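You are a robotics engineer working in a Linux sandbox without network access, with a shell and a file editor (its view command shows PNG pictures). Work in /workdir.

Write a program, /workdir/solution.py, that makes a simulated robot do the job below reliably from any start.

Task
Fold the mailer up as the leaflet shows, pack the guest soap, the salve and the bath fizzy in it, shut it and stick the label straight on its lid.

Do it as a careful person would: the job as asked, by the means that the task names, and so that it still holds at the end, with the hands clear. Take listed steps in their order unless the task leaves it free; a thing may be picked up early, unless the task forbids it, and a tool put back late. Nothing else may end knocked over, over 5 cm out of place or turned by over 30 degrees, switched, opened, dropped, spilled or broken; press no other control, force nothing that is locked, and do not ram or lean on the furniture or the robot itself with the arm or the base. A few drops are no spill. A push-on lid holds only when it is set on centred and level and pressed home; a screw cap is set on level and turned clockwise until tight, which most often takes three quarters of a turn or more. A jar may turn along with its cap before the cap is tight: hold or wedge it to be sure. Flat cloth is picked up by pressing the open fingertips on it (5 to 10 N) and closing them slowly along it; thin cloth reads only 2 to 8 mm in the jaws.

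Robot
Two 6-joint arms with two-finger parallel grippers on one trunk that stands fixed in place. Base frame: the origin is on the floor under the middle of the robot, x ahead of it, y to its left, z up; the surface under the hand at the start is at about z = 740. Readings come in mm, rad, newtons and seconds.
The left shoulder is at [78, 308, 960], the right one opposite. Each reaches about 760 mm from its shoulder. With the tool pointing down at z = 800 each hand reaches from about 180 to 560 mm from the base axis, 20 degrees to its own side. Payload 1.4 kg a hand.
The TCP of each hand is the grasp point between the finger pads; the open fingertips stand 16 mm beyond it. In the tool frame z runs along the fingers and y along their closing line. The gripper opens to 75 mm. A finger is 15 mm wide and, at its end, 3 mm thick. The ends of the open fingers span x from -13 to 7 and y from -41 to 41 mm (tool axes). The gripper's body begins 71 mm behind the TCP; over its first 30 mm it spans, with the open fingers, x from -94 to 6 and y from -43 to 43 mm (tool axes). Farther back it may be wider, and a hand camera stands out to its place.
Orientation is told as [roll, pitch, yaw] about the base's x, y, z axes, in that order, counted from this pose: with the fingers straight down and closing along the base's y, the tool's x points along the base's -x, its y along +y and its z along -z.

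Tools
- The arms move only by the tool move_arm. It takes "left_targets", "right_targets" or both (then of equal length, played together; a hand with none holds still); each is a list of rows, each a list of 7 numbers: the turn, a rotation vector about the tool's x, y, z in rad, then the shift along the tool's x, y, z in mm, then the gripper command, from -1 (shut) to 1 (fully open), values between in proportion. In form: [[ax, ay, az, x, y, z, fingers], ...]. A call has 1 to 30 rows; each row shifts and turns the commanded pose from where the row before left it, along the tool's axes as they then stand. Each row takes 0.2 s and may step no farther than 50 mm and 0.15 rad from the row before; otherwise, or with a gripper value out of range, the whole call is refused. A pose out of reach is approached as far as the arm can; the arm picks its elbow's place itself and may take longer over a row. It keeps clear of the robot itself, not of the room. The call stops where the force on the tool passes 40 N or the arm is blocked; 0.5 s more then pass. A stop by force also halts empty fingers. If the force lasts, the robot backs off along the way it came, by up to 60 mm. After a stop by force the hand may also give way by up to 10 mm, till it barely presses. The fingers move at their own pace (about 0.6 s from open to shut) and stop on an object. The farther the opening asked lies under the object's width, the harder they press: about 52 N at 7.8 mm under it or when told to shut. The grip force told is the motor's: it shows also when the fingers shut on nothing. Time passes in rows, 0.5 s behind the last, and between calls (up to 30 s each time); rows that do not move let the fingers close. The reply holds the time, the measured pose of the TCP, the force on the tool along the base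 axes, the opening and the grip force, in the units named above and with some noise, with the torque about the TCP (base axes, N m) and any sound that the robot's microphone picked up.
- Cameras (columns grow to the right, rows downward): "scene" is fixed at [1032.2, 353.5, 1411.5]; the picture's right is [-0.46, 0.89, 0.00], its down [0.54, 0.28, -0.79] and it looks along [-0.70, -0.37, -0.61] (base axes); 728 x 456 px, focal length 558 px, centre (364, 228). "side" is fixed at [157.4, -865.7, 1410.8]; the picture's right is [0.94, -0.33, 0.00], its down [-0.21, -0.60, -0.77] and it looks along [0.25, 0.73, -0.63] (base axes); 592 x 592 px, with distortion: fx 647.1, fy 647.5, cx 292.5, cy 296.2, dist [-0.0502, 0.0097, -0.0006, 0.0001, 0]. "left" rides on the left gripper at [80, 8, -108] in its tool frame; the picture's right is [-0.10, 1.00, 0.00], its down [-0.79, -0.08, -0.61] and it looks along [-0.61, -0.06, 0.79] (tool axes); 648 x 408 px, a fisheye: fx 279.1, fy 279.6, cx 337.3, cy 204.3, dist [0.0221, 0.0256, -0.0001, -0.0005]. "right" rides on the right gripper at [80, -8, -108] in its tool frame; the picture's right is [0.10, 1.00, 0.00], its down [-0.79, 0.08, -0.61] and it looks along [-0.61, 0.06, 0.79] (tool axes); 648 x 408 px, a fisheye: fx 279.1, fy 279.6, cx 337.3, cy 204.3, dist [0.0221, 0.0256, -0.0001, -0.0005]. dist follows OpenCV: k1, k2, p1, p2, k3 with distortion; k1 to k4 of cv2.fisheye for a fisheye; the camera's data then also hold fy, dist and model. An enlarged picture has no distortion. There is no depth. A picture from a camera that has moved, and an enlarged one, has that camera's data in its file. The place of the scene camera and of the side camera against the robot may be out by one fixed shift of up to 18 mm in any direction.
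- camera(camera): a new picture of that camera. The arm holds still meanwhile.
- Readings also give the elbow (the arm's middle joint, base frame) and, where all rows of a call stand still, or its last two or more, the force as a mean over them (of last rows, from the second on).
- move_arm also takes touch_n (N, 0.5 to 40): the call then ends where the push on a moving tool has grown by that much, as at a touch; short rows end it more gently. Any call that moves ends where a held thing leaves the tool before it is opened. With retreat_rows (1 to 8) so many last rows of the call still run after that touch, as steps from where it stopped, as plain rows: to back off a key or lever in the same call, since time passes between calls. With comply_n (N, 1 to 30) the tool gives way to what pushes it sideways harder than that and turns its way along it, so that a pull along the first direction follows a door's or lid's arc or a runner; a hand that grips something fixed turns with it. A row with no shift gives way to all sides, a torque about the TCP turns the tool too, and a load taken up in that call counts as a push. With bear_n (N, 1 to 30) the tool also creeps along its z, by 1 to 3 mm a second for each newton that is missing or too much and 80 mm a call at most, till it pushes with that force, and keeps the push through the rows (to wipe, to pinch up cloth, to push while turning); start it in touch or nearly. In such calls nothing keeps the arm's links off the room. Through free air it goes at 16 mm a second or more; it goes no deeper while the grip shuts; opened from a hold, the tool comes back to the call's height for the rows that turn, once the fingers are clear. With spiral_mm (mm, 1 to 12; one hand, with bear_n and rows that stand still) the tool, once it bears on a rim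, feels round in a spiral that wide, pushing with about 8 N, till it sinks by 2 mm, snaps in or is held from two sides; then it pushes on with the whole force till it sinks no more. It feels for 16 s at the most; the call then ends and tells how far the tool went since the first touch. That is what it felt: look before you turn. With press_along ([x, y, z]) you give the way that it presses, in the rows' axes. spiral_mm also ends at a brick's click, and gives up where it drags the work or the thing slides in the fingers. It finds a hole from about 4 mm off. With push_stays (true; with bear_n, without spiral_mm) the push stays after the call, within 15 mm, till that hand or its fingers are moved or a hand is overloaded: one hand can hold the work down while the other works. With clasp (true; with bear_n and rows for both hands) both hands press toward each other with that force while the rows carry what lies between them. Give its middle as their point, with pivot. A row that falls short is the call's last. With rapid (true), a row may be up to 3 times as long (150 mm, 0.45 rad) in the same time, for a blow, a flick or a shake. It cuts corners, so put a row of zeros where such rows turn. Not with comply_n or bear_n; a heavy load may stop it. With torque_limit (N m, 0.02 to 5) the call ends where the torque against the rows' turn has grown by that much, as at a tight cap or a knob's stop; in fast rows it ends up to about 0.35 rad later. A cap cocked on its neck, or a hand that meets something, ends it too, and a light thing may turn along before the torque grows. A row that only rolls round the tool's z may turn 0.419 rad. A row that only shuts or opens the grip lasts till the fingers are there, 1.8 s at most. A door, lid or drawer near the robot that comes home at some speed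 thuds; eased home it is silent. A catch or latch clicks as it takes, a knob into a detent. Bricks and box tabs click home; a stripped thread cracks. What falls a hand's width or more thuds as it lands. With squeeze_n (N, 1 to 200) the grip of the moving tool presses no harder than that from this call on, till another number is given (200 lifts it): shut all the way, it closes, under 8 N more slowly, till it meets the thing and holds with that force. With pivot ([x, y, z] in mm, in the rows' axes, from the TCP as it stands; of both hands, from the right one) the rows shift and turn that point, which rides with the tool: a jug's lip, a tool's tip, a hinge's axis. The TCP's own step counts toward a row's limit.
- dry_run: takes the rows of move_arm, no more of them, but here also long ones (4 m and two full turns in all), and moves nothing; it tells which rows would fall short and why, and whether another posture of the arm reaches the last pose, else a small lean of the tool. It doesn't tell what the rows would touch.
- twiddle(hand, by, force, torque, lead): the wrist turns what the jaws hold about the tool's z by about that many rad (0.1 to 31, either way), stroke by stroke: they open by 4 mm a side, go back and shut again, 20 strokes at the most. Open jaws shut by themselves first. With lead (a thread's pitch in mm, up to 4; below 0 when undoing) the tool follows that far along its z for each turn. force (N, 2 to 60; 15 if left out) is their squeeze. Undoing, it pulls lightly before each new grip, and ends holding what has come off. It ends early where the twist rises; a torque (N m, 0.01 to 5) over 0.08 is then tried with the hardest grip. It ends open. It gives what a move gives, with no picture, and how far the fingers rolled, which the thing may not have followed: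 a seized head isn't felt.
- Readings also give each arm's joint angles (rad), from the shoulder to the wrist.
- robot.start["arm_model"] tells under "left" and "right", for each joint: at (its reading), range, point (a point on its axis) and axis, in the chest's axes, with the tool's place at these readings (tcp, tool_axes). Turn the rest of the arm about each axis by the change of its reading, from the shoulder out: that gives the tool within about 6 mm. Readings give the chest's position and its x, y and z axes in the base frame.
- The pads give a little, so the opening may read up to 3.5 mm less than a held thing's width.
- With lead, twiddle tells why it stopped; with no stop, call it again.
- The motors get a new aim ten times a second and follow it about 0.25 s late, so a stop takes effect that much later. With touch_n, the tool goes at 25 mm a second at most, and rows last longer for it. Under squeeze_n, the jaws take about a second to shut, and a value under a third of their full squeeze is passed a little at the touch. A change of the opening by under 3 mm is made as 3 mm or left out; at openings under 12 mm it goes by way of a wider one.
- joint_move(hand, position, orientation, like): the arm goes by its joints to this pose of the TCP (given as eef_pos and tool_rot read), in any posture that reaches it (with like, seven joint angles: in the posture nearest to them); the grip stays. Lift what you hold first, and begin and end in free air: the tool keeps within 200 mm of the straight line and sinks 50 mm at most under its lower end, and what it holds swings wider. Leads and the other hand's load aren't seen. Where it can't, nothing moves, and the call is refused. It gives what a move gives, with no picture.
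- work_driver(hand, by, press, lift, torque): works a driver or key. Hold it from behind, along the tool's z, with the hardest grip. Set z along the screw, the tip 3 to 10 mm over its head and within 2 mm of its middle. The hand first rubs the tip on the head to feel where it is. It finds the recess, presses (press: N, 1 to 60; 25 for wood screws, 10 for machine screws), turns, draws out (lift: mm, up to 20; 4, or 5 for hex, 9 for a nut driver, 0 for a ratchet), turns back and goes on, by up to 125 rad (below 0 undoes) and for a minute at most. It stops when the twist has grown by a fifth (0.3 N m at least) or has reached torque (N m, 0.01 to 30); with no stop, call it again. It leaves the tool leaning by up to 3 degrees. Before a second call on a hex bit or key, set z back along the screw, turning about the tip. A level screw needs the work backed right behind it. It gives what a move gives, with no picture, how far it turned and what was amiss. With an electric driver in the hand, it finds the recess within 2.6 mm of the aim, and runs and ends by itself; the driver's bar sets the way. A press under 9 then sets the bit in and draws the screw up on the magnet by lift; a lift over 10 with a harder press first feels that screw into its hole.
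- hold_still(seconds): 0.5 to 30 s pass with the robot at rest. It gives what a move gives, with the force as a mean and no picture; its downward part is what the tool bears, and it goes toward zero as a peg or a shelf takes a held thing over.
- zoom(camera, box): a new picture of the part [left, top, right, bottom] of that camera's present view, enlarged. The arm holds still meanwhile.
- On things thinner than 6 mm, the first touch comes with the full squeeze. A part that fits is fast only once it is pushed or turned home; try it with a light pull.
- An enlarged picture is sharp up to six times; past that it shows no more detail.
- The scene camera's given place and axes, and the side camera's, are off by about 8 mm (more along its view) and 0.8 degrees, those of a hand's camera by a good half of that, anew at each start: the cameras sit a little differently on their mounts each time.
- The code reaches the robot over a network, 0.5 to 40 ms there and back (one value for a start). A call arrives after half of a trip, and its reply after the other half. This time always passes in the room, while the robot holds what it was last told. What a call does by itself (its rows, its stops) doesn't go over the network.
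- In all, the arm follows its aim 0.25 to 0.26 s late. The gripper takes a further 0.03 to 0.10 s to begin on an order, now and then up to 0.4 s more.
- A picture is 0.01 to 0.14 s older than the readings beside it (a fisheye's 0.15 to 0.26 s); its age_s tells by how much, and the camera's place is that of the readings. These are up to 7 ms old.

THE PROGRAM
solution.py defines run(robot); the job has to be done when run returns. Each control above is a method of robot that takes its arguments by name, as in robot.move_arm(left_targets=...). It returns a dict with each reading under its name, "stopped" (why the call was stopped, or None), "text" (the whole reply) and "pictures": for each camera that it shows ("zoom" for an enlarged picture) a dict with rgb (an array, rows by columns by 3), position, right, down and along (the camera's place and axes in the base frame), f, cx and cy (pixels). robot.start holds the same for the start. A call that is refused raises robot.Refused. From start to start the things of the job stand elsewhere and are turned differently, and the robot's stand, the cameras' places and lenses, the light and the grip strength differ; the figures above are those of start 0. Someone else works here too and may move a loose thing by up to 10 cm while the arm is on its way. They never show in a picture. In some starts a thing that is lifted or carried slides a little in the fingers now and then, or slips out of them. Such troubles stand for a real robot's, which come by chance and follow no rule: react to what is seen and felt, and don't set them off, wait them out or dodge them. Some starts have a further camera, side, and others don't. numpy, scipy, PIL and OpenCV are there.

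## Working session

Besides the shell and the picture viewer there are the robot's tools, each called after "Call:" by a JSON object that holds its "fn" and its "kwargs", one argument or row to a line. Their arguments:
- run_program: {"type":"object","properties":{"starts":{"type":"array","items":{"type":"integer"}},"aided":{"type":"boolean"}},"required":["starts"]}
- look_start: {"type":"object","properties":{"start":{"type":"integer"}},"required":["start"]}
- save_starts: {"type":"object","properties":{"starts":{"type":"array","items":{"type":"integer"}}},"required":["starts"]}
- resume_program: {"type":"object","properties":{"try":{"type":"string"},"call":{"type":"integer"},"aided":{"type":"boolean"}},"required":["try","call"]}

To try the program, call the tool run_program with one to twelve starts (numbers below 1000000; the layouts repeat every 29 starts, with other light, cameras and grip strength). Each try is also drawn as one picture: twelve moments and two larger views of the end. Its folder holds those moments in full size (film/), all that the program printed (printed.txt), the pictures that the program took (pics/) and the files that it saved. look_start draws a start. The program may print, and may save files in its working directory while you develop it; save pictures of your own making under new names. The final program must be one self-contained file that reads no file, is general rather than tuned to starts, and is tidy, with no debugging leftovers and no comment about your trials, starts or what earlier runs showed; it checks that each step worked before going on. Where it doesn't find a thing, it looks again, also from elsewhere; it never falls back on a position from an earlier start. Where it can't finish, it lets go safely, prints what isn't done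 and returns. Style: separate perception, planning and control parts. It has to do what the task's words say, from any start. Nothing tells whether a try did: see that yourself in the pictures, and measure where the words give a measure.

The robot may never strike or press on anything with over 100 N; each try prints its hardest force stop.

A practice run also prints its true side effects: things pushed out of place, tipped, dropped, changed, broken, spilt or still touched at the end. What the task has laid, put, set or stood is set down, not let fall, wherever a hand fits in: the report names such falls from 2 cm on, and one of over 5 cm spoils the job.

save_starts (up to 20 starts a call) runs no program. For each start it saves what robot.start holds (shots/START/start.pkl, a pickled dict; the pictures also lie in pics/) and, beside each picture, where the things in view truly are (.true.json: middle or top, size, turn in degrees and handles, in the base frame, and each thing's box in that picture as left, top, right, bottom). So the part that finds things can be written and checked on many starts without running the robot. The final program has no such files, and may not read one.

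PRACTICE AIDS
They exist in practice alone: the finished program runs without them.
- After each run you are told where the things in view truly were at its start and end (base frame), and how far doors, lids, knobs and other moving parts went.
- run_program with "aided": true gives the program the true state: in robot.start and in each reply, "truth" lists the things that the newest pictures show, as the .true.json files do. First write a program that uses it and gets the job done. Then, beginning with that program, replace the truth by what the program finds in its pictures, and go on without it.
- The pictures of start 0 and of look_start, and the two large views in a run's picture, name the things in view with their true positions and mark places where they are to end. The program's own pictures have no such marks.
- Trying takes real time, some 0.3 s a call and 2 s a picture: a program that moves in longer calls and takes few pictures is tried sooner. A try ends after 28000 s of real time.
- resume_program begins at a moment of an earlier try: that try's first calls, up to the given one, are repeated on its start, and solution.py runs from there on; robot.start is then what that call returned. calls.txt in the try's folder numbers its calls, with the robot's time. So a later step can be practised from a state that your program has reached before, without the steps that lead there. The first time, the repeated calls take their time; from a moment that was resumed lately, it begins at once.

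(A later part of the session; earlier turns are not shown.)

```bash
cd /workdir && ./lg.sh 089 14 raise_walls | cut -c1-130; ./lg.sh 087 14 raise_walls set_walls | grep -a "raise_walls\|heave"; ./lg.sh 089 7 raise_walls set_walls | grep -a "raise_walls\|heave"; grep -a "pinned L" runs/089_start14/log.txt runs/089_start7/log.txt | cut -c1-110
```

```text
===== raise_walls call 132
    plan_place walls 335,-66,-90 (-28) -> 385,-95,-97 (26) 2.6s
    plan_heave ['0,57,8', '90,32,8', '51,25,8', '26,45,8']
#141 take_flap R(115,168,1) F(10,4,11) g40.7 | off 0,-1,1
#142 take_flap R(104,169,29) F(6,3,-1) g40.6 | rf=33 | off 0,-1,1
#143 held L(-30,162,-4) F(-6,-3,22) g0.0 R(104,169,29) F(7,2,0) g40.6 | off 0,-1,1
#144 take_flap R(101,173,18) F(2,-15,5) g2.1 | rf=58 | off 4,1,2
#149 raise_walls R(109,55,128) F(2,2,7) g2.2 | rf=33 back=8 lid=55 | off -1,-17,-2 z6 tilt30
#150 held L(-17,-34,-4) F(-3,-4,8) g0.0 R(109,55,128) F(3,2,5) g2.1 | off -2,-17,-2 z6 tilt30
#151 raise_walls R(109,120,95) F(1,-7,1) g2.1 | rf=26 back=-1 lid=32 | off -2,-15,-1 z5 tilt20
#154 carry R(106,122,97) F(0,-2,1) g2.1 | off -6,-11,-1 z6 tilt20
#155 carry R(105,121,99) F(-2,-5,2) g2.1 | lid=34 back=1 | off -8,-18,-1 z17 tilt16
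#157 raise_walls R(100,155,77) F(1,6,-1) g2.1 | rf=36 lid=27 lo=2 | off -14,5,-6 z22 tilt7
#162   observe raise_walls left 391,-80,-103 moved -15,4,-6 pitch=3(7) roll=-7 back=23(1)  
#163 raise_walls L(-68,-82,20) F(-3,-3,3) g43.7 | lfe=3 lo=4 lt=2 | off 1,2,1 z20 tilt8
#164 raise_walls L(-69,-83,33) F(4,2,-2) g0.0 R(106,126,95) F(1,5,-2) g2.1 | rf=28 lfe=1 lo=1 lid=36 | off -5,-14,1 z18 tilt14
FAILED raise_walls the front wall was missed
#165 at L(-70,-84,32) F(3,2,-2) g0.0 R(106,126,95) F(1,4,-3) g2.1 | off -5,-14,1 z18 tilt14
===== raise_walls call 171
    plan_heave ['0,50,8', '90,24,8', '51,25,8', '26,45,8']
#188 raise_walls R(108,53,124) F(3,3,4) g2.1 | rf=25 back=72 lid=14 | off 1,-1,0 z4 tilt6
#190 raise_walls R(108,123,99) F(0,-6,0) g2.1 | back=42 lid=8 | off 1,-1,0 z2 tilt3
#196 raise_walls R(101,156,80) F(-2,-8,0) g2.1 | rf=39 back=34 lo=2 | off -8,8,-3 z23 tilt14
#201   observe raise_walls left 391,-82,-100 moved -11,4,-4 pitch=13(14) roll=-5 back=35(34) ERR -2.8,-3.0,-1.5 
#202 raise_walls L(-70,-81,22) F(-4,-4,2) g43.9 | off 3,3,1 z23 tilt13
#203 raise_walls L(-72,-76,38) F(5,2,-1) g7.2 R(108,129,95) F(1,3,-3) g2.1 | rf=25 front=42 lid=10 back=50 | off -1,0,-1 z11 tilt9
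===== raise_walls call 120
    plan_heave ['0,50,6', '86,24,6', '49,25,6', '24,45,6']
#137 raise_walls R(106,60,121) F(0,4,0) g2.0 | rf=24 back=79 lid=6 | off 0,-1,-1
#139 raise_walls R(106,127,95) F(-1,-5,0) g2.0 | back=48 lid=0 | off 0,0,-1
#143 raise_walls R(100,159,75) F(1,-7,1) g2.0 | rf=41 back=38 lo=2 | off -4,6,-2 z21 tilt13
#148   observe raise_walls left 378,-66,-100 moved -5,3,-3 pitch=13(13) roll=-3 back=38(38) ERR -1.0,-2.7,-0.9 trim -1,1,-3
#149 raise_walls L(-67,-79,23) F(-4,-3,2) g43.7 | off 1,3,1 z21 tilt13
#150 raise_walls L(-71,-73,40) F(4,4,-2) g2.2 R(104,129,95) F(0,3,-3) g2.0 | rf=24 front=52 lid=6 back=50 | off -3,-4,0 z11 tilt8
runs/089_start14/log.txt:#134 t163 pinned L(-30,162,-4) F(-8,-5,23) g0.0 |  | off -0,-0,1 z1 tilt0
runs/089_start14/log.txt:#145 t185 pinned L(-30,172,70) F(-0,-1,-2) g0.0 |  | off 1,2,1 z1 tilt0
runs/089_start14/log.txt:#148 t190 pinned L(-15,-26,-0) F(0,0,14) g0.0 |  | off -0,2,1 z1 tilt0
runs/089_start14/log.txt:#152 t204 pinned L(-9,-22,71) F(-3,-1,-3) g0.0 |  | off -4,-13,-1 z6 tilt20
runs/089_start7/log.txt:#122 t149 pinned L(-31,161,-5) F(-5,-2,22) g0.0 |  | off -1,1,0 z1 tilt0
runs/089_start7/log.txt:#133 t171 pinned L(-31,172,73) F(1,0,-4) g0.0 |  | off 0,1,0 z1 tilt0
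runs/089_start7/log.txt:#136 t177 pinned L(-13,-27,-0) F(-4,-3,12) g0.0 |  | off -1,0,0 z0 tilt0
runs/089_start7/log.txt:#140 t191 pinned L(-10,-21,73) F(1,-1,-3) g0.0 |  | off 0,1,0 z1 tilt0
```

```bash
cd /workdir && ./lg.sh 089 18 fold_right_side | cut -c1-130; ./lg.sh 089 19 pack | cut -c1-150
```

```text
===== fold_right_side call 258
    plan_place right side 402,-32,-93 (9) -> 392,-14,-91 (28) 3.2s
#259 carry L(-98,4,9) F(2,2,-5) g2.2 | off -4,-1,-1 z2 tilt0
#260 carry L(-97,4,7) F(0,0,2) g2.2 | off -2,-2,-1
#266   observe check_walls right 390,-14,-92 moved 0,-2,-1 back=82(83)  
#267 raise_side L(-98,6,7) F(1,-1,2) g2.2 | lo=8 | off -3,2,0 z15 tilt8
#268 raise_side R(190,-3,23) F(0,-6,2) g40.0 | ro=-4 | off -3,2,0 z14 tilt8
#269 raise_side R(182,-3,49) F(1,3,1) g2.2 L(-94,6,7) F(-1,-2,2) g2.2 | ri=22 lo=1 rt=18 ro=12 | off 0,2,0 z2 tilt1
#271 raise_side R(89,-5,105) F(5,-2,0) g2.2 | ri=5 lfe=92 lbe=91 rt=5 ro=89 rbe=89 | off -2,3,-2 z3 tilt2
#272 held L(-94,10,9) F(-1,-2,4) g2.2 R(89,-5,105) F(6,-2,-1) g2.2 | off -2,3,-2 z4 tilt2
#273 raise_side R(153,-11,122) F(0,1,-4) g20.2 | lfe=90 ri=9 rt=6 | off -2,3,1 z2 tilt1
#279   observe check_walls right 393,-14,-91 moved 0,3,1 back=82(83)  
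#280 roll_side R(78,-20,38) F(2,-2,3) g33.0 | rt=77 ri=56 | off -5,1,-1
#281 roll_side R(82,-20,26) F(3,-2,3) g29.2 | ri=76 | off -4,0,-1
#282 roll_side R(89,-21,25) F(-2,0,-2) g21.8 | ri=88 rt=75 | off -3,-1,-1
#283 roll_side R(91,-22,26) F(-3,5,-2) g15.1 | ri=96 | off -3,-1,-1
#284 roll_side R(93,-22,26) F(-3,3,-1) g9.5 | ri=111 rt=69 | off -2,-1,-1
#285 roll_side R(96,-23,26) F(-3,1,0) g8.8 | lbe=89 | off 0,-2,-1
#287 seat_side R(94,-23,26) F(3,-3,2) g9.1 | off 0,-1,-1
#288 seat_side R(95,-23,25) F(0,0,11) g9.1 | off 0,-1,-1
#289 seat_side R(95,-25,21) F(-1,1,14) g9.2 | off 0,-1,-1
#290 seat_side R(97,-25,19) F(1,-1,20) g9.0 | ri=109 rt=72 | off 0,-1,-1
#291 seat_side R(98,-28,16) F(1,-1,23) g9.1 | off 0,-1,-1
#292 let_go R(97,-32,97) F(0,0,-4) g45.4 | lfe=88 ri=64 rt=42 ro=51 
#298   observe stays_up None 392,-16,-90 moved 2,-1,0 ro=50(51)  
#304   observe check_walls right 393,-16,-90 moved 0,0,0 back=82(83)  
#305 roll_side R(84,-21,36) F(4,-4,3) g32.8 | rt=56 ri=83 ro=86 | off -2,1,0
#306 roll_side R(86,-22,25) F(3,-3,2) g29.0 | ri=94 ro=88 rt=60 | off -2,1,0
#307 roll_side R(89,-21,25) F(-5,4,-2) g22.1 | ri=100 rt=62 | off -2,1,0
#308 roll_side R(92,-23,27) F(-4,3,-2) g15.2 | ri=105 rt=66 | off -2,0,0
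#309 roll_side R(94,-24,26) F(-5,4,-4) g9.7 | ri=111 ro=90 rt=69 | off -2,0,-1
#310 roll_side R(97,-24,26) F(-3,0,0) g8.8 | off 1,-1,-1
#312 seat_side R(95,-24,26) F(2,-3,2) g9.1 | off 0,0,-1
#313 seat_side R(95,-25,24) F(-2,2,10) g9.1 | off -1,0,-1
#314 seat_side R(96,-25,21) F(0,-1,16) g9.2 | off -1,0,-1
#315 seat_side R(97,-27,19) F(0,-1,22) g8.9 | rt=70 | off -1,0,-1
#316 seat_side R(99,-29,16) F(-1,0,23) g9.1 | ri=109 | off -1,0,-1
#317 let_go R(99,-32,95) F(-1,0,-4) g44.8 | ri=65 rt=42 ro=51 
#323   observe stays_up None 392,-16,-91 moved 1,-1,0 ro=51(51)  
#329   observe check_walls right 392,-16,-91 moved 0,0,0 back=82(83)  
#330 roll_side R(84,-21,36) F(4,-3,1) g32.3 | rt=55 ri=85 ro=86 | off -3,0,0
#331 roll_side R(86,-21,25) F(2,-3,2) g29.3 | ri=95 ro=88 rt=59 | off -3,0,0
#332 roll_side R(91,-22,25) F(-2,1,-2) g21.8 | ri=102 rt=65 | off -4,0,0
#333 roll_side R(92,-22,26) F(-3,3,-3) g14.9 | ri=106 | off -3,0,-1
#334 roll_side R(95,-23,26) F(-5,5,0) g10.3 | ri=112 ro=90 rt=67 | off -1,0,-1
#335 roll_side R(97,-23,26) F(-1,-3,-1) g8.9 | off 1,0,-1 z2 tilt0
#337 seat_side R(95,-23,26) F(2,-3,1) g9.1 | off 0,0,-1
#338 seat_side R(95,-25,23) F(2,-3,9) g9.1 | off -1,-1,-1
#339 seat_side R(96,-25,21) F(-1,-3,16) g9.1 | off -1,-1,-1
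#340 seat_side R(97,-26,20) F(-2,-2,22) g8.9 | rt=69 | off -1,-1,-1
#341 seat_side R(98,-29,16) F(0,0,23) g9.2 | off -1,-1,-1
#342 let_go R(99,-32,96) F(-1,0,-4) g44.8 | ri=66 rt=42 ro=51 
#348   observe stays_up None 392,-17,-91 moved 0,0,0 ro=51(51)  
#354   observe check_walls right 392,-17,-91 moved 0,0,0 back=82(83)  
#355 roll_side R(83,-21,36) F(3,-3,3) g32.0 | ri=87 rt=54 ro=87 | off -2,1,0
#356 roll_side R(86,-21,24) F(4,-3,1) g29.0 | ri=97 ro=88 rt=59 | off -2,1,0
#357 roll_side R(89,-21,25) F(-4,4,-1) g22.1 | ri=101 rt=61 | off -2,0,0
#358 roll_side R(92,-22,26) F(-4,3,1) g15.2 | ri=107 rt=64 | off -2,0,0
#359 roll_side R(94,-23,26) F(-5,3,-3) g9.7 | ri=113 ro=90 rt=67 | off -2,0,-1
#360 roll_side R(97,-23,25) F(-5,4,0) g8.6 | off 1,0,-1
#362 seat_side R(95,-23,25) F(2,-3,1) g9.0 
#363 seat_side R(96,-23,23) F(3,-4,12) g9.0 
#364 seat_side R(96,-24,20) F(-2,1,15) g9.2 
#365 seat_side R(97,-26,18) F(0,0,21) g8.9 
#366 seat_side R(99,-28,15) F(0,-2,24) g9.1 | ri=111 rt=69 
#367 let_go R(100,-31,94) F(0,1,-3) g45.0 | ri=67 rt=42 ro=51 rbe=80 | off 0,-1,-1 z1 tilt1
#373   observe stays_up None 391,-17,-91 moved 0,-1,0 ro=51(51)  
#379   observe check_walls right 392,-17,-91 moved 0,1,0 back=81(83)  
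   !![380] stopped in row 17 (right hand): the held thing left the tool; 
#380 roll_side R(83,-20,36) F(-1,0,0) g32.3 | ri=92 rt=49 ro=87 rbe=89 | off -3,1,0
#382 roll_side R(84,-20,23) F(3,-3,2) g29.4 | ri=96 ro=88 rt=59 | off -3,1,0
#383 roll_side R(89,-20,22) F(-3,3,-2) g19.7 | ri=103 rt=63 | off -3,1,0
#384 roll_side R(91,-21,24) F(-5,4,-2) g13.0 | ri=110 rt=64 | off -4,0,-1
   !![385] stopped in row 1 (right hand): the held thing left the tool; 
#385 roll_side R(93,-23,23) F(3,-4,0) g10.6 | ri=113 ro=90 | off -2,-1,-1
#387 roll_side R(95,-22,23) F(0,-3,0) g8.6 | rt=66 | off 0,-1,-1
#389 seat_side R(94,-22,23) F(3,-5,2) g9.0 
#390 seat_side R(94,-23,21) F(-1,2,11) g9.0 
#391 seat_side R(95,-23,19) F(0,1,16) g9.1 
#392 seat_side R(96,-25,17) F(2,-1,23) g8.9 
#393 seat_side R(98,-27,13) F(1,-1,23) g9.0 
#394 let_go R(98,-27,90) F(0,0,-3) g45.4 | ri=68 rt=42 ro=51 rbe=80 | off 0,0,0 z1 tilt1
#400   observe stays_up None 391,-17,-91 moved 0,-1,0 ro=51(51)  
#406   observe check_walls right 391,-17,-91 moved 0,0,0 back=81(82)  
#407 roll_side R(71,-18,42) F(6,-6,27) g34.7 | rt=9 lfe=92 ri=111 rfe=101 lbe=92 ro=91 rbe=107 | off -13,3,0
   !![408] stopped in row 4 (right hand): the force on the tool passed its limit at 41 N (the readings are from after the stop); 
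FAILED fold_right_side an arm was held up (stopped in row 4 (right hand): the force on the tool passed its limit at 41 N (the read
#408 at L(-102,6,7) F(-1,1,2) g2.3 R(76,-21,36) F(-2,3,-4) g27.1 | rfe=89 ri=105 rt=43 ro=89 rbe=89 | off -11,3,0
===== pack call 318
    fit guest soap 4.5,0.0,-4.0,0.0
#331   observe set_down left 362,-51,-94 moved 2,-1,0   
#332 set_down L(0,4,13) F(1,1,3) g48.0 | back=89 
#334 set_down L(1,5,94) F(-1,0,-3) g57.7 
    fit salve 1.0,8.0,0.0,0.0
   !![341] stopped in row 8 (left hand): the held thing left the tool; 
    find_goods {'bath fizzy': '565,323,0', 'salve': '548,242,0'}
    find_goods {'bath fizzy': '564,322,0', 'salve': '547,240,0'}
    fit salve 2.0,-2.0,0.0,0.0
   !![360] heard: thud | stopped in row 9 (left hand): the held thing left the tool; 
#368 set_down L(-56,7,17) F(1,1,2) g0.0 
#370 set_down L(-56,6,99) F(-1,-1,-3) g57.7 
    find_goods {'bath fizzy': '567,314,0', 'guest soap': '662,125,0', 'salve': '685,345,0'}
    find_goods {'bath fizzy': '560,319,0'}
    find_goods {'bath fizzy': '566,318,0', 'salve': '449,77,0'}
    fit salve 4.0,-10.0,0.0,0.0
   !![390] heard: thud | stopped in row 6 (left hand): the held thing left the tool; 
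#399 set_down L(-56,7,16) F(0,-1,3) g0.0 
#401 set_down L(-56,6,99) F(-1,-1,-3) g58.1 
    find_goods {'bath fizzy': '567,314,0', 'guest soap': '658,126,3', 'salve': '688,340,0'}
    find_goods {'bath fizzy': '560,320,0', 'salve': '616,546,0'}
   !![411] the left forearm leant on something, up to 13 N | stopped in row 12 (left hand): the arm was blocked (forearm on something outside); 
FAILED pack an arm was held up (stopped in row 12 (left hand): the arm was blocked (forearm on something outside); 
#411 at L(-551,207,45) F(4,-7,-2) g70.2 R(264,-54,220) F(0,1,1) g0.0 
```

```bash
cd /workdir && for s in 18 7 10; do ./lg.sh 089 $s fold_right_ears fold_right_side | grep -a "fold_right_ears\|fold_left_ears\|observe fold_ears left" | cut -c1-120; done; for r in runs/08[579]_*; do echo -n "${r#runs/} "; grep -a "observe \(fold_ears left\|raise_side right\|check_walls right\|roll_side right\)" $r/log.txt | grep -ao "back=[0-9]*([0-9]*)" | head -4 | cut -c6- | tr '\n' ' '; echo; done | grep "("
```

```text
===== fold_right_ears call 190
#226   observe fold_right_ears right 403,-32,-93 moved 0,0,0 back=53(52)  
#227 fold_right_ears R(71,31,77) F(1,-2,3) g24.0 | off -1,-1,-1
#228 fold_right_ears R(75,-2,47) F(1,3,10) g23.6 | rfe=91 back=83 | off -1,-1,-1
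===== fold_left_ears call 230
#236   observe fold_ears left 403,-32,-93 moved 0,0,0 back=83(83)  
#245   observe fold_ears left 404,-32,-93 moved 0,1,-1 back=83(83)  
#254   observe fold_left_ears left 402,-32,-93 moved 0,-2,1   
#255 fold_left_ears L(-97,5,6) F(4,2,0) g2.2 | lfe=89 lbe=89 | off -2,0,-1
#257 fold_left_ears R(101,-3,103) F(0,3,-3) g24.0 | rfe=89 | off -2,0,-1
===== fold_right_ears call 166
#202   observe fold_right_ears right 373,-59,-90 moved 1,-1,-1 back=51(51)  
#203 fold_right_ears R(69,33,74) F(0,-3,2) g24.4 
#204 fold_right_ears R(70,-1,49) F(0,1,11) g24.1 | rfe=95 rbe=84 back=84 | off 0,0,1
===== fold_left_ears call 206
#212   observe fold_ears left 373,-59,-90 moved -1,0,0 back=84(84)  
#221   observe fold_ears left 374,-58,-91 moved 0,0,0 back=84(84)  
#231 fold_left_ears L(-96,5,9) F(3,3,2) g2.2 | lfe=89 lbe=89 
#233 fold_left_ears R(97,-2,102) F(1,1,-3) g24.4 | rfe=92 rbe=82 
===== fold_right_ears call 157
#193   observe fold_right_ears right 378,-58,-90 moved 0,-1,0 back=52(52)  
#194 fold_right_ears R(70,35,75) F(1,0,3) g23.8 
#195 fold_right_ears R(72,-1,48) F(-1,0,11) g23.5 | back=86 
===== fold_left_ears call 197
#203   observe fold_ears left 378,-58,-89 moved 0,0,0 back=86(86)  
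#212   observe fold_ears left 380,-57,-91 moved -1,3,-1 back=86(86)  
#222 fold_left_ears L(-96,5,6) F(1,-1,1) g2.4 | lfe=88 lbe=88 
#224 fold_left_ears R(101,-1,105) F(1,4,-4) g23.8 
085_start1 87(88) 88(88) 
085_start17 87(86) 85(86) 
085_start2 84(86) 85(86) 
085_start3 85(86) 85(86) 
085_start4 88(88) 86(88) 
085_start8 87(88) 87(88) 
087_start11 86(87) 87(88) 83(88) 
087_start12 85(85) 85(85) 83(85) 
087_start13 85(86) 86(86) 84(86) 
087_start14 83(83) 82(83) 82(83) 
087_start15 84(83) 83(83) 83(83) 
087_start16 83(84) 85(84) 83(84) 
087_start18 85(86) 85(86) 84(86) 
087_start7 85(85) 85(85) 83(85) 
087_start9 87(87) 86(87) 83(87) 
089_start10 86(86) 86(86) 86(86) 86(86) 
089_start12 86(85) 85(85) 86(86) 85(86) 
089_start18 83(83) 83(83) 82(83) 82(83) 
089_start19 85(85) 85(85) 85(85) 85(85) 
089_start6 87(86) 87(86) 87(86) 86(86) 
089_start7 84(84) 84(84) 84(84) 84(84) 
089_start9 86(86) 86(86) 85(86) 85(86) 
```

```bash
cd /workdir && cat tmp/lastviews.py; cat > tmp/t1.py <<'EOF'
from vw import *
ims=[]
for s in (14,7,6,18):
    V=[v for v in load(f'runs/089_start{s}','survey') if v.cam in HANDS and v.box[0,3]>1]
    job=ck(f'runs/089_start{s}/ck_explore.pkl'); grid=table_grid(2)[40:300,200:550]; acc=0; W=1e-9
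    V=[v for v in load(f'runs/089_start{s}','place_blank')][:4]
    for v in V:
        if v.cam not in HANDS: continue
        px=v.pixels(grid); rays=grid-v.pose[:3,3]; w=(v.shows(px)*np.abs(rays[...,2])/np.linalg.norm(rays,axis=-1)**3)[...,None]*1e5
        acc=acc+w**3*sample((v.rgb*v.gain).astype(np.float32),px); W=W+w**3
    im=np.clip(acc/W,0,255).astype(np.uint8).copy(); im[int(job.room.table_edge/2)-40]=(255,0,0); ims.append(im[::-1,::-1]); print(s,job.room.table_edge)
montage(ims,4,350)
EOF
./py tmp/t1.py
```

```text
from vw import *
# lastviews.py run_start [n] [cols] [w] [tag]: last n saved views
out=[]
with open('runs/'+sys.argv[1]+'/views.pkl','rb') as f:
    while True:
        try: x=pickle.load(f)
        except EOFError: break
        if len(sys.argv)<6 or sys.argv[5] in x['tag']: out=(out+[x])[-int(sys.argv[2]):]
print([(x['n'],x['cam']) for x in out])
montage([cv2.imdecode(x['rgb'],1)*x['gain'] for x in out],int(sys.argv[3]),int(sys.argv[4]))
14 284.18019916695124
7 289.1419432456138
6 85.47745444456746
18 320.4319599438479
```

View /workdir/tmp/m.png

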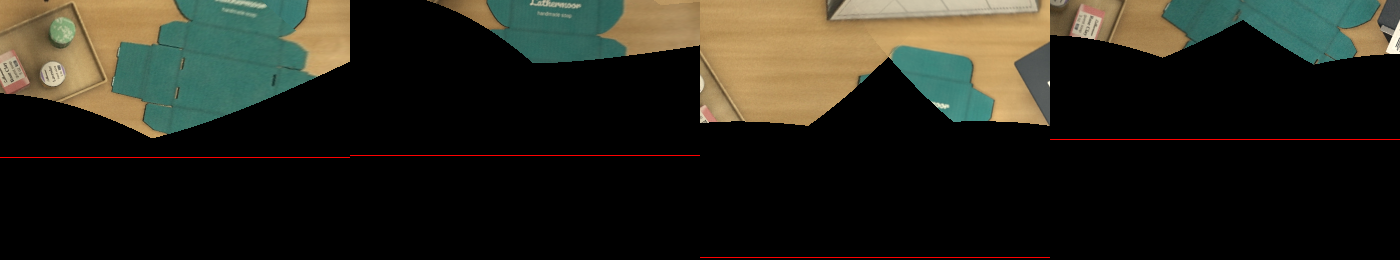

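```bash
cd /workdir && sed -i 's/W=1e-9/W=1e-30/; s/w\*\*3/w/g; s/if v.cam not in HANDS: continue/pass/; s/(14,7,6,18)/(14,7,18)/; s/montage(ims,4,350)/montage(ims,3,400)/; s/    V=\[v for v in load(f.runs\/089_start{s}.,.place_blank.)\]\[:4\]/    V=[v for v in load(f"runs\/089_start{s}","place_blank")][:1]/' tmp/t1.py; ./py tmp/t1.py; ./lg.sh 089 14 place_blank raise_walls | grep -a "observe\|plan_"
```

```text
14 284.18019916695124
7 289.1419432456138
18 320.4319599438479
    plan_place flat 426,-97,-100 (-57) -> 344,-63,-92 (26) 1.6s
#112   observe place_blank None 372,-92,-96 moved 4,-54,4    3.8s
#130   observe place_blank None 335,-66,-90 moved -22,-39,6    3.6s
```

View /workdir/tmp/m.png

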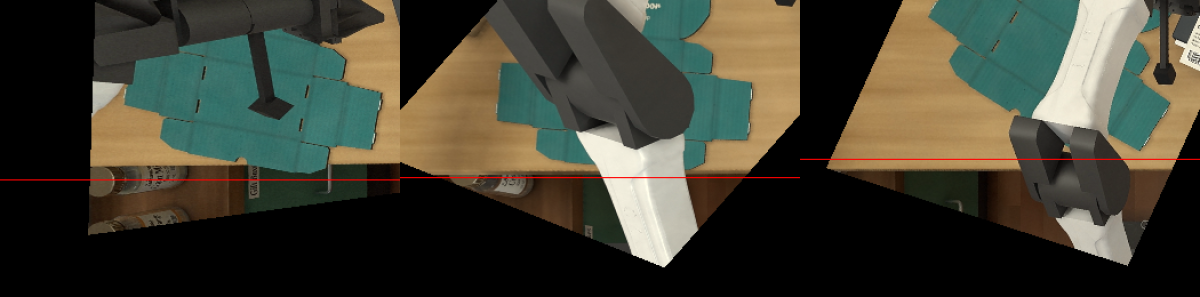

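```bash
cd /workdir && cat > tmp/e.py <<'EOF'
from rep import *
rep('src/32_things.py','def find_leaflet(','''def find_table_edge(views, blank):
    """The x at which the table begins: most pictures show bright wood behind it and something darker before it."""
    near = apply(blank, mailer_points({}))[:, 0].min()
    grid, votes = table_grid(4)[:40, 120:235] + (near - 100, 0, 0), 0.0
    for view in views:
        pixels = view.pixels(grid)
        bright, kind = (sample(image, pixels) for image in (view.rgb[..., 1], view.evidence("wood", "teal")))
        open_to_view = view.shows(pixels) & (kind > -0.1)
        votes += ((bright[4:] > 1.3 * bright[:-4]) & (kind[4:] > 0.9) & open_to_view[:-4] & open_to_view[4:]).sum(1)
    return grid[2 + ndimage.gaussian_filter1d(votes, 1.5).argmax(), 0, 0]


def find_leaflet(''')
rep('src/60_job.py','''        self.leaflet = find_leaflet([view for _, view, _ in shots], self.box)
        self.room.table_edge = apply(self.box, mailer_points({}))[:, 0].min() - 10
''','''        views = [view for _, view, _ in shots]
        self.leaflet = find_leaflet(views, self.box)
        self.room.table_edge = find_table_edge(views + [*map(self.look, rig.fixed)], self.box)
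''')
EOF
./py tmp/e.py; cat > tmp/t1.py <<'EOF'
from vw import *
ims=[]
for d in [f'089_start{s}' for s in (6,7,9,10,12,14,18,19)]+[f'087_start{s}' for s in (11,13,15,16)]+[f'085_start{s}' for s in (1,2,3,4,8,17)]:
    job=ck(f'runs/{d}/ck_explore.pkl'); V=load('runs/'+d,'survey'); W=[]
    for v in V:
        v.rgb=(v.rgb*v.gain).astype(np.float32)
        if v.cam in HANDS and v.box[0,3]>1: m=job.rig.models[v.cam]; v.pose=m.camera_on(m.true_pose(v.tips[v.cam][0])); W.append(v)
        if v.cam not in HANDS and v.box[0,3]<1: v.pose=job.rig.camera_pose(v.cam); W.append(v)
    e=find_table_edge(W,job.box); print(d[9:],round(e),round(e-apply(job.box,mailer_points({}))[:,0].min()),end=' | ')
    grid=table_grid(2)[:60,200:520]+(e-60,0,0); v=W[0]; im=np.clip(sample(v.rgb,v.pixels(grid)),0,255).astype(np.uint8); im[30,::3]=(255,0,0); im[:2]=255; ims.append(im[::-1,::-1])
montage(ims,3,320)
EOF
./py tmp/t1.py
```

```text
6 91 -4 | 7 299 0 | 9 153 36 | 10 159 48 | 12 199 -60 | 14 306 12 | 18 302 -28 | 19 152 16 | 11 152 24 | 13 153 48 | 15 156 32 | 16 248 -60 | 1 251 -28 | 2 198 -24 | 3 250 -32 | 4 200 32 | 8 158 48 | 17 108 40 | 
```

View /workdir/tmp/m.png

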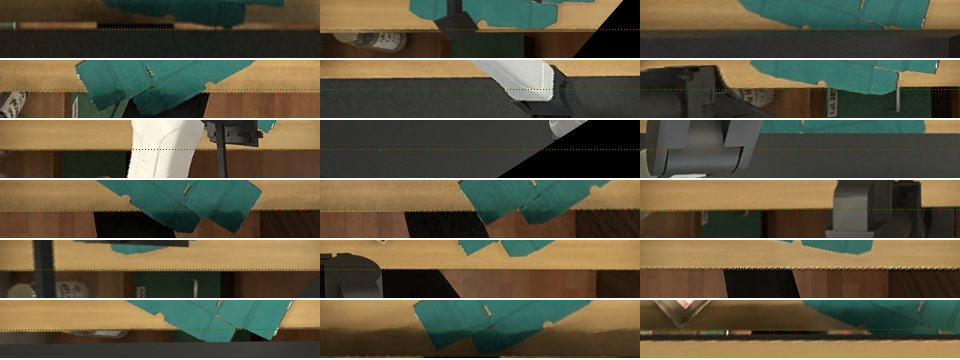

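```bash
cd /workdir && cat > tmp/e.py <<'EOF'
from rep import *
rep('src/32_things.py','table_grid(4)[:40, 120:235] + (near - 100, 0, 0)','table_grid(4)[:55, 120:235] + (near - 120, 0, 0)')
rep('src/48_places.py','"flat": ({}, 35,','"flat": ({}, 46,')
EOF
./py tmp/e.py; sed -n '336,342p;354,361p' runs/089_start19/calls.txt | cut -c1-220; cat > tmp/t2.py <<'EOF'
from vw import *
for d in sys.argv[1:]:
  V=load('runs/'+d,'pick'); ims=[]
  for v in V:
    tip=v.tips['left'][0]; T={t['name']:t for t in v.truth}; low=pose((0,0,-55))@tip
    n=min((k for k in GOODS if k in T),key=lambda k:np.linalg.norm(apply(v.gauge,T[k]['centre'])-low[:3,3])); c=apply(v.gauge,T[n]['centre'])
    v.rgb=(v.rgb*v.gain).astype(np.float32); g=on_table(*c[:2],T[n]['yaw'])@pose((0,0,c[2]-751)); s=fit_thing([v],n,g)
    print(d[4:],v.n,n[:5],'true',c.round(),'pitch %.0f'%np.degrees(np.arccos(-tip[2,2])),'seen-true in tool xy',None if s is None else ((s-g)[:3,3]@tip[:3,:2]).round(1))
    im=np.clip(v.rgb,0,255).astype(np.uint8).copy(); cv2.polylines(im,[np.round(v.pixels(apply(g,rim(DISC,22)))).astype(np.int32)],True,(255,0,0)); ims.append(im[:330,120:560])
montage(ims,4,330)
EOF
./py tmp/t2.py 089_start6 089_start7 089_start19
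```

```text
336 504.7 s move_arm
337 505.7 s hold_still
338 505.7 s camera
339 507.3 s move_arm
340 509.6 s move_arm
341 512.6 s move_arm
342 513.6 s hold_still
354 528.2 s hold_still
355 528.2 s camera
356 529.8 s move_arm
357 532.6 s move_arm
358 534.7 s move_arm
359 535.7 s hold_still
360 539.1 s move_arm
361 539.8 s joint_move
start6 319 guest true [348. 360. 757.] pitch 34 seen-true in tool xy [ 0.8 -0.5]
start6 336 salve true [425. 370. 756.] pitch 0 seen-true in tool xy [-0.7  0.9]
start6 352 bath  true [429. 451. 756.] pitch 20 seen-true in tool xy [ 1.4 -0.4]
start7 308 guest true [690. 311. 757.] pitch 40 seen-true in tool xy [-2.7 -0.1]
start7 325 salve true [624. 270. 756.] pitch 25 seen-true in tool xy [-4.2 -2.7]
start7 344 bath  true [655. 194. 756.] pitch 35 seen-true in tool xy [-0.7 -2.1]
start19 321 guest true [471. 237. 757.] pitch 30 seen-true in tool xy [ 4.4 -0.3]
start19 338 salve true [548. 234. 756.] pitch 0 seen-true in tool xy [ 7.1 -1. ]
start19 355 salve true [548. 232. 756.] pitch 0 seen-true in tool xy [ 6.7 -0.7]
start19 385 salve true [452.  66. 751.] pitch 0 seen-true in tool xy [-2.  1.]
```

View /workdir/tmp/m.png

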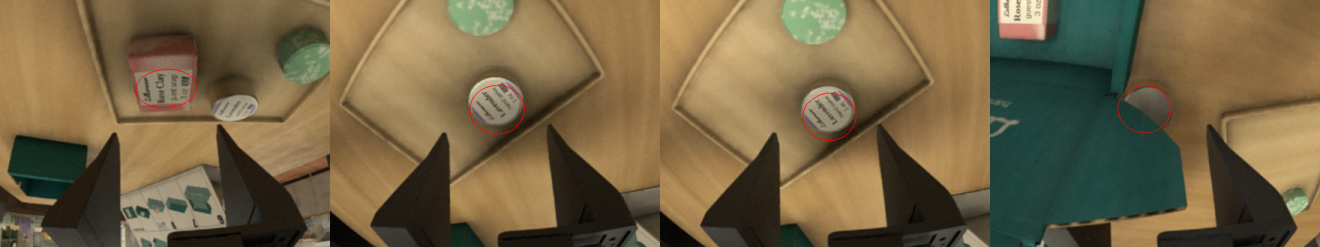

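```bash
cd /workdir && ./lg.sh 089 7 stick_label | head -9 | cut -c1-140; ./lg.sh 089 12 stick_label | grep -av '!!' | cut -c1-140; cat > tmp/t3.py <<'EOF'
from vw import *
lib.LOOKS['label2']=(*LOOKS['label'][:2],(8,8,8,8))
ims=[]
for d in sys.argv[1:]:
  for v in load('runs/'+d,'peel_label')[:1]:
    T={t['name']:t for t in v.truth}; c=apply(v.gauge,T['label']['centre']); g=on_table(*c[:2],T['label']['yaw'])@pose((0,0,75))
    v.rgb=(v.rgb*v.gain).astype(np.float32); im=np.clip(v.rgb,0,255).astype(np.uint8).copy(); out=[]
    for name,col in(('label',(0,255,0)),('label2',(0,0,255))):
        s=fit_thing([v],name,g); out.append(None if s is None else np.r_[place_of(inverse(g)@s),(inverse(g)@s)[2,3]])
    for s,col in((g,(255,0,0)),(s,(0,0,255))): cv2.polylines(im,[np.round(v.pixels(apply(s,LABEL[0]))).astype(np.int32)],True,col)
    print(d,c.round(),*out); ims.append(im[:330,120:560])
montage(ims,4,400)
EOF
./py tmp/t3.py 089_start{6,7,9,10,12} 087_start{13,15} 085_start8
```

```text
===== stick_label call 474
    find_label {'label': '602,-474,-63'}
    find_label {'label': '599,-476,-66'}
    plan_label ((20.886139106384668), (24, -30, 0), (36, -30, 0))
    plan_label ((13.825833673984159), (24, -20, 0), (48, -20, 0))
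    plan_label (22.0, (24, 10, 180), (36, 10, 180))
    fit label 5.5,16.0,1.0,0.0
    find_label {'label': '612,-469,-63'}
    find_label {'label': '599,-475,-66'}
===== stick_label call 472
    find_label {'label': '421,-357,-58'}
    find_label {'label': '422,-358,-58'}
    plan_label ((6.440758839869178), (24, 30, 180), (36, 30, 180))
    plan_label ((-6.486971475084989), (24, 30, 180), (24, 30, 180))
    plan_label (22.0, (24, 10, 180), (30, 10, 180))
#488 face_label_hand R(87,-83,91) F(0,2,-3) g0.0 | off -3,11,4
#494   observe face_label_hand None 401,5,-86 moved -2,11,5   
    plan_label ((18.100914238194203), (24, 30, 180), (36, 30, 180))
    plan_label ((-2.9314445588823403), (24, 30, 180), (24, 30, 180))
    plan_label (22.0, (24, 0, 180), (30, 0, 180))
    fit label 1.0,-3.0,-1.0,0.0
#498 peel_label R(390,-36,159) F(1,1,-3) g0.0 
    fit held label 87.0,-133.5,80.1,31.5
FAILED stick_label an arm can't get to its pose
#534 at L(-10,-28,148) F(-2,-3,0) g0.0 R(82,-31,106) F(-2,0,0) g0.0 
089_start6 [ 388. -413.  815.] [ 1.5 -5.5  0.5  0. ] [ 1.5 -5.5  0.5  0. ]
089_start7 [ 605. -475.  815.] [ 4.5 10.5 -0.5  0. ] [ 4.5 10.5 -0.5  0. ]
089_start9 [ 339. -444.  815.] [-2.5  2.   0.5  0. ] [-2.5  2.   0.5  0. ]
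089_start10 [ 370. -356.  815.] [ 1.5 -2.5 -1.5  0. ] [ 1.5 -2.5 -1.5  0. ]
089_start12 [ 420. -358.  815.] [ 2.  -1.5 -0.5  0. ] [ 2.  -1.5 -0.5  0. ]
087_start13 [ 357. -437.  815.] [ 1.  -1.5  0.5  0. ] [ 1.  -2.   0.5  0.5]
087_start15 [ 458. -494.  815.] [-1. -3.  1.  0.] [-1. -3.  1.  0.]
085_start8 [ 428. -412.  815.] [0.5 3.5 1.5 0. ] [0.5 3.5 1.5 0. ]
```

View /workdir/tmp/m.png

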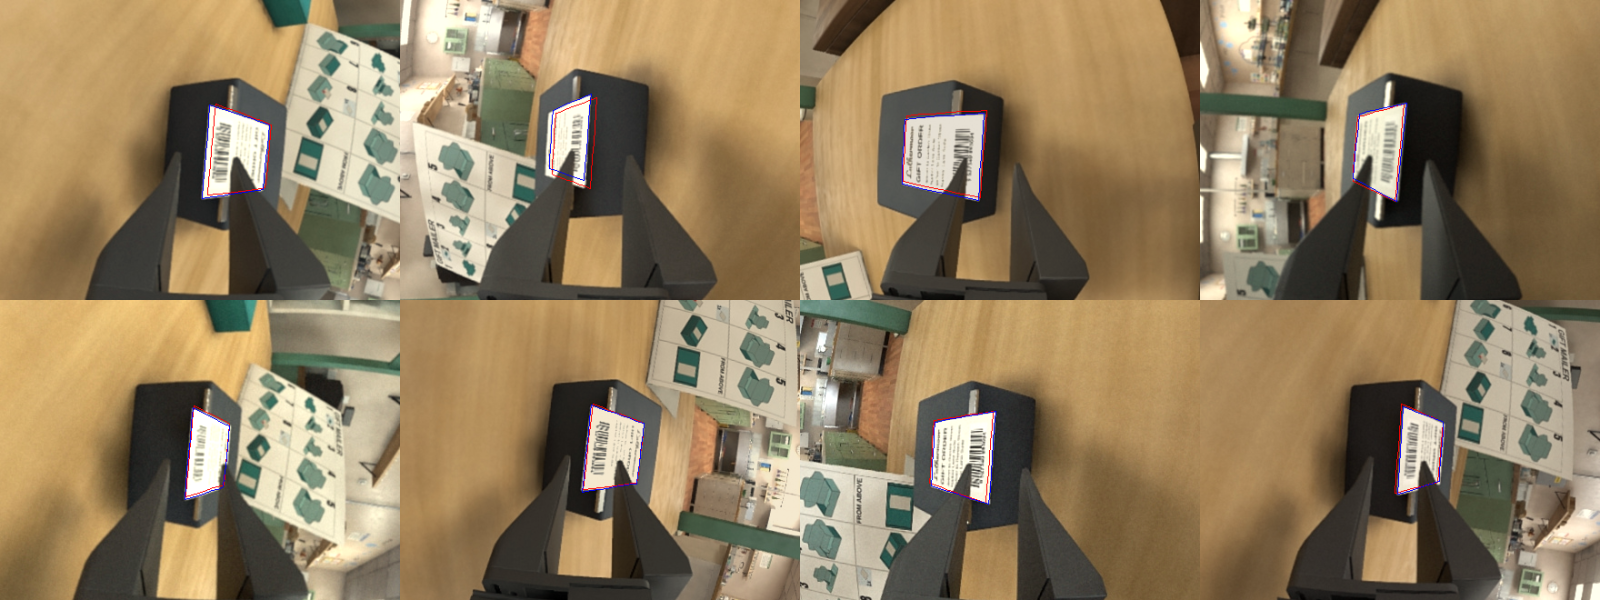

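```bash
cd /workdir && cat > exp/e53.py <<'EOF'
_move=Rig.move
def move(rig,paths,*a,**k):
    _move(rig,paths,*a,**k); job=JOB[0]; f=sys._getframe(1)
    if f.f_code.co_name=='pick':
        name=f.f_locals['name']; rig.wait()
        if 'squeeze_n' in k:
            for c in rig.fixed: close(job,name[:4]+c,c,rig.tip('left')[:3,3]+(0,0,15),40)
        _look(rig,'left'); T={t['name']:t for t in rig.robot.truth}
        say(name,'tip',fmt(rig.tip('left')[:3,3],1),'aim',fmt(rig.aim('left')[:3,3],1),'gap',rig.gap('left'),rig.readings['left_grip_force'],'true',name in T and (fmt(apply(job.gauge,T[name]['centre']),1),T[name].get('tilt')),'J3',np.degrees(joint_angles('left',rig.read('left'))[2]).round(),'x',fmt(rig.tip('left')[:3,0],1))
Rig.move=move
def run(robot):
    job=begin(robot)
    job.pack_good('guest soap',*BERTHS[0])
    say(job.pick('salve',reachable_pitches(job.room,'left',job.box,*BERTHS[1])))
EOF
python build.py exp/e53.py runs/089_start19/ck_pack.pkl
```

```text
resume at call 318
```

Call:
{"fn": "resume_program", "kwargs": {
  "try": "089_start19",
  "call": 318,
  "aided": true
}}

```text
start 19: the program ran to its end; ended at 519 s after 40 calls; force stops 0; side effects: none; picture: runs/090_start19/film.png
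truly, at the start (base frame, mm): mailer middle [291.0, -41.0, 741.0], turned -114.0 degrees; guest soap middle [469.0, 232.0, 757.0], turned 118.0 degrees; mailer inside top [295.0, -42.0, 743.0], turned -114.0 degrees; salve middle [546.0, 232.0, 756.0], turned 110.0 degrees; bath fizzy middle [560.0, 312.0, 756.0], turned -65.0 degrees; label middle [415.0, -429.0, 815.0], turned -118.0 degrees; body lotion bottle middle [267.0, 614.0, 842.0], turned 1.0 degrees; mailer right back ear middle [319.0, -184.0, 741.0], turned to 0.0 degrees (shut 90.0, open 0.0); mailer back wall middle [370.0, -76.0, 741.0], turned to -0.0 degrees (shut 90.0, open 0.0); mailer right outer wall middle [239.0, -157.0, 741.0], turned to -0.0 degrees (shut 90.0, open 0.0); body lotion bottle middle [149.0, 616.0, 842.0], turned 0.0 degrees; mailer right wall top middle [226.0, -186.0, 741.0], turned to 0.0 degrees (shut 90.0, open 0.0); body lotion bottle middle [384.0, 611.0, 842.0], turned -2.0 degrees; body lotion bottle middle [210.0, 656.0, 842.0], turned 7.0 degrees; mailer right lid wing middle [402.0, -209.0, 741.0], turned to 0.0 degrees (shut 90.0, open 0.0); body lotion bottle middle [327.0, 656.0, 842.0], turned 4.0 degrees
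truly, at the end (base frame, mm): mailer middle [364.0, -49.0, 741.0], turned -93.0 degrees; guest soap middle [358.0, -47.0, 755.0], turned 176.0 degrees; mailer inside top [368.0, -49.0, 743.0], turned -93.0 degrees; salve middle [536.0, 240.0, 756.0], turned 108.0 degrees; bath fizzy middle [563.0, 318.0, 756.0], turned -67.0 degrees; label middle [415.0, -429.0, 815.0], turned -118.0 degrees; gift order tray middle [519.0, 264.0, 747.0], turned 113.0 degrees; mailer left lid wing middle [428.0, 56.0, 855.0], turned to 0.0 degrees (shut 90.0, open 0.0); mailer right lid wing middle [414.0, -159.0, 855.0], turned to 10.0 degrees (shut 90.0, open 0.0); mailer right wall top middle [360.0, -144.0, 800.0], turned to 80.2 degrees (shut 90.0, open 0.0); mailer left back ear middle [401.0, 45.0, 770.0], turned to 89.5 degrees (shut 90.0, open 0.0); mailer left wall top middle [369.0, 46.0, 800.0], turned to 80.7 degrees (shut 90.0, open 0.0); mailer right outer wall middle [359.0, -147.0, 771.0], turned to 89.6 degrees (shut 90.0, open 0.0); mailer left outer wall middle [369.0, 50.0, 771.0], turned to 89.6 degrees (shut 90.0, open 0.0); mailer right inner wall middle [360.0, -140.0, 772.0], turned to 98.9 degrees (shut 90.0, open 0.0); mailer left inner wall middle [369.0, 42.0, 772.0], turned to 98.5 degrees (shut 90.0, open 0.0)
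truly, parts that move: mailer right back ear turns from 90 (shut) to 0 (open) degrees: 0 at the start, 0 to 135.9 on the way, 89.5 at the end; mailer back wall turns from 90 (shut) to 0 (open) degrees: -0 at the start, -0 to 89 on the way, 89 at the end; mailer right outer wall turns from 90 (shut) to 0 (open) degrees: -0 at the start, -6.5 to 90.4 on the way, 89.6 at the end; mailer right wall top turns from 90 (shut) to 0 (open) degrees: 0 at the start, -1.9 to 93.6 on the way, 80.2 at the end; mailer right lid wing turns from 90 (shut) to 0 (open) degrees: 0 at the start, -4.2 to 56.4 on the way, 10 at the end; mailer right inner wall turns from 90 (shut) to 0 (open) degrees: 0 at the start, -1.3 to 107.2 on the way, 98.9 at the end; mailer left inner wall turns from 90 (shut) to 0 (open) degrees: 0 at the start, -1.5 to 111.1 on the way, 98.5 at the end; mailer left front ear turns from 90 (shut) to 0 (open) degrees: -0 at the start, -0 to 141.5 on the way, 89.5 at the end
```

```bash
cd /workdir && ./s.sh 12; D=runs/$(ls runs | tail -1); ls $D; cat > tmp/mm.py <<'EOF'
from vw import *
montage([cv2.imread(f)[:,:,::-1] for f in sys.argv[3:]],int(sys.argv[1]),int(sys.argv[2]))
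EOF
./py tmp/mm.py 4 350 $D/p0*.png
```

```text
05:31
--- runs/090_start19
guest soap tip 472.6,228.2,754.1 aim 473.5,227.3,752.9 gap 69.8 0.1 true ('470.7,237.1,757.0', 0) J3 116.0 x -0.4,0.8,-0.5
guest soap tip 473.1,227.7,753.3 aim 473.5,227.3,752.9 gap 48.0 12.2 true ('469.7,237.1,757.0', 0) J3 116.0 x -0.4,0.8,-0.5
guest soap tip 472.4,226.9,836.1 aim 473.5,227.3,837.9 gap 48.0 12.9 true ('468.7,237.1,839.0', 0) J3 109.0 x -0.4,0.8,-0.5
#339   observe set_down left 362,-51,-94 moved 2,-1,0    0.6s
#340 t496 set_down L(0,4,13) F(-1,1,3) g48.0 | back=89 | off 0,0,-0 z0 tilt0
#342 t500 set_down L(1,6,94) F(1,-0,-3) g57.7 |  | off 0,0,-0 z0 tilt0
    fit salve 0.0,10.0,0.0,0.0
salve tip 548.1,244.9,754.9 aim 548.0,244.9,753.0 gap 69.4 0.2 true ('547.7,234.0,756.0', 0) J3 71.0 x 0.3,1.0,0.0
salve tip 548.4,244.7,753.6 aim 548.0,244.9,753.0 gap 46.8 7.9 true ('546.7,234.1,756.0', 0) J3 71.0 x 0.3,1.0,0.0
   !![355] stopped in row 8 (left hand): the held thing left the tool; the commanded pose is now the measured one
salve tip 549.0,244.6,837.3 aim 549.0,244.6,837.4 gap 18.7 0.1 true ('537.7,235.2,756.0', 0) J3 61.0 x 0.3,1.0,0.0
None
calls.txt
film
film.png
log.txt
p01_guesscene.png
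p02_guesside.png
p03_salvscene.png
p04_salvside.png
pics
printed.txt
solution.py
views.pkl
```

View /workdir/tmp/m.png

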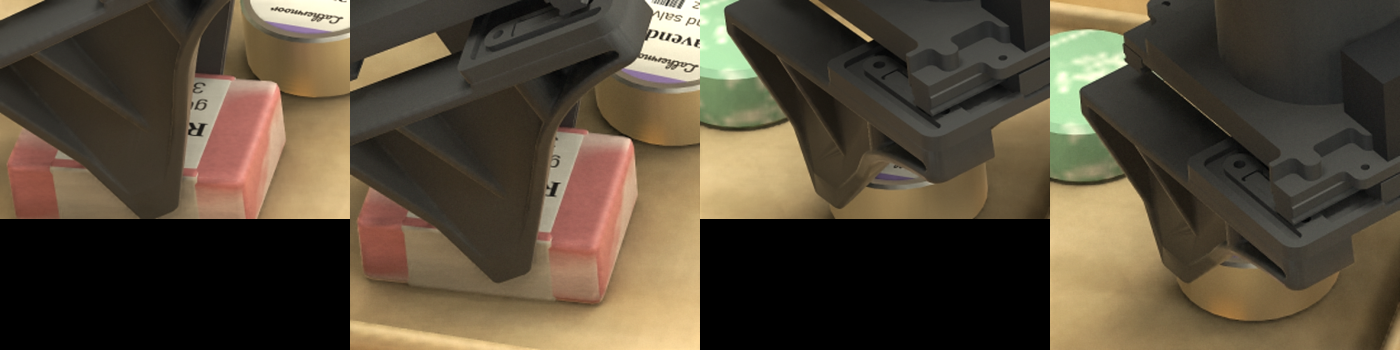

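```bash
cd /workdir && cat > tmp/t4.py <<'EOF'
from vw import *
ims=[]
for d in sys.argv[1:]:
  V=[v for v in load('runs/'+d,'fetch_label') if not v.obs and v.cam!='right'][:3]
  hold=eval(re.findall(r'plan_label (.*\)) ',open(f'runs/{d}/log.txt').read())[-3])[2]
  for v in V: v.rgb=(v.rgb*v.gain).astype(np.float32)
  T={t['name']:t for v in V for t in v.truth}['label']; g=v.tips['right'][0]@hanging_label(hold); s=fit_thing(V,'held label',g)
  print(d,hold,'true',apply(inverse(g),apply(v.gauge,T['centre'])),T['yaw']-place_of(g)[2],'fit',None if s is None else np.r_[place_of(inverse(g)@s),(inverse(g)@s)[2,3]])
  for v in V:
    im=np.clip(v.rgb,0,255).astype(np.uint8).copy()
    for f,col in((g,(255,0,0)),(s,(0,0,255))):
        if f is not None: cv2.polylines(im,[np.round(v.pixels(apply(f,LABEL[0]))).astype(np.int32)],True,col,2)
    ims.append(im)
montage(ims[:3],3,450)
EOF
./py tmp/t4.py 089_start{12,6,9,10}
```

```text
089_start12 (36, 30, 180) true [ 38.1  48.3 -45.1] -15.946670028202647 fit [  96.  -141.8   88.5   39. ]
089_start6 (36, 30, 180) true [ 0.7 11.3 -7.2] 0.9566047801334321 fit [ 1.5 13.5 -0.4  1.9]
089_start9 (36, -30, 0) true [-2.5  6.7 -7. ] 2.5442572006785014 fit [-3.4  4.1  3.7 -6.4]
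089_start10 (36, -30, 0) true [-0.6  2.8 -8.3] 1.3115186368360838 fit [-0.8  2.2  0.7 -8.2]
```

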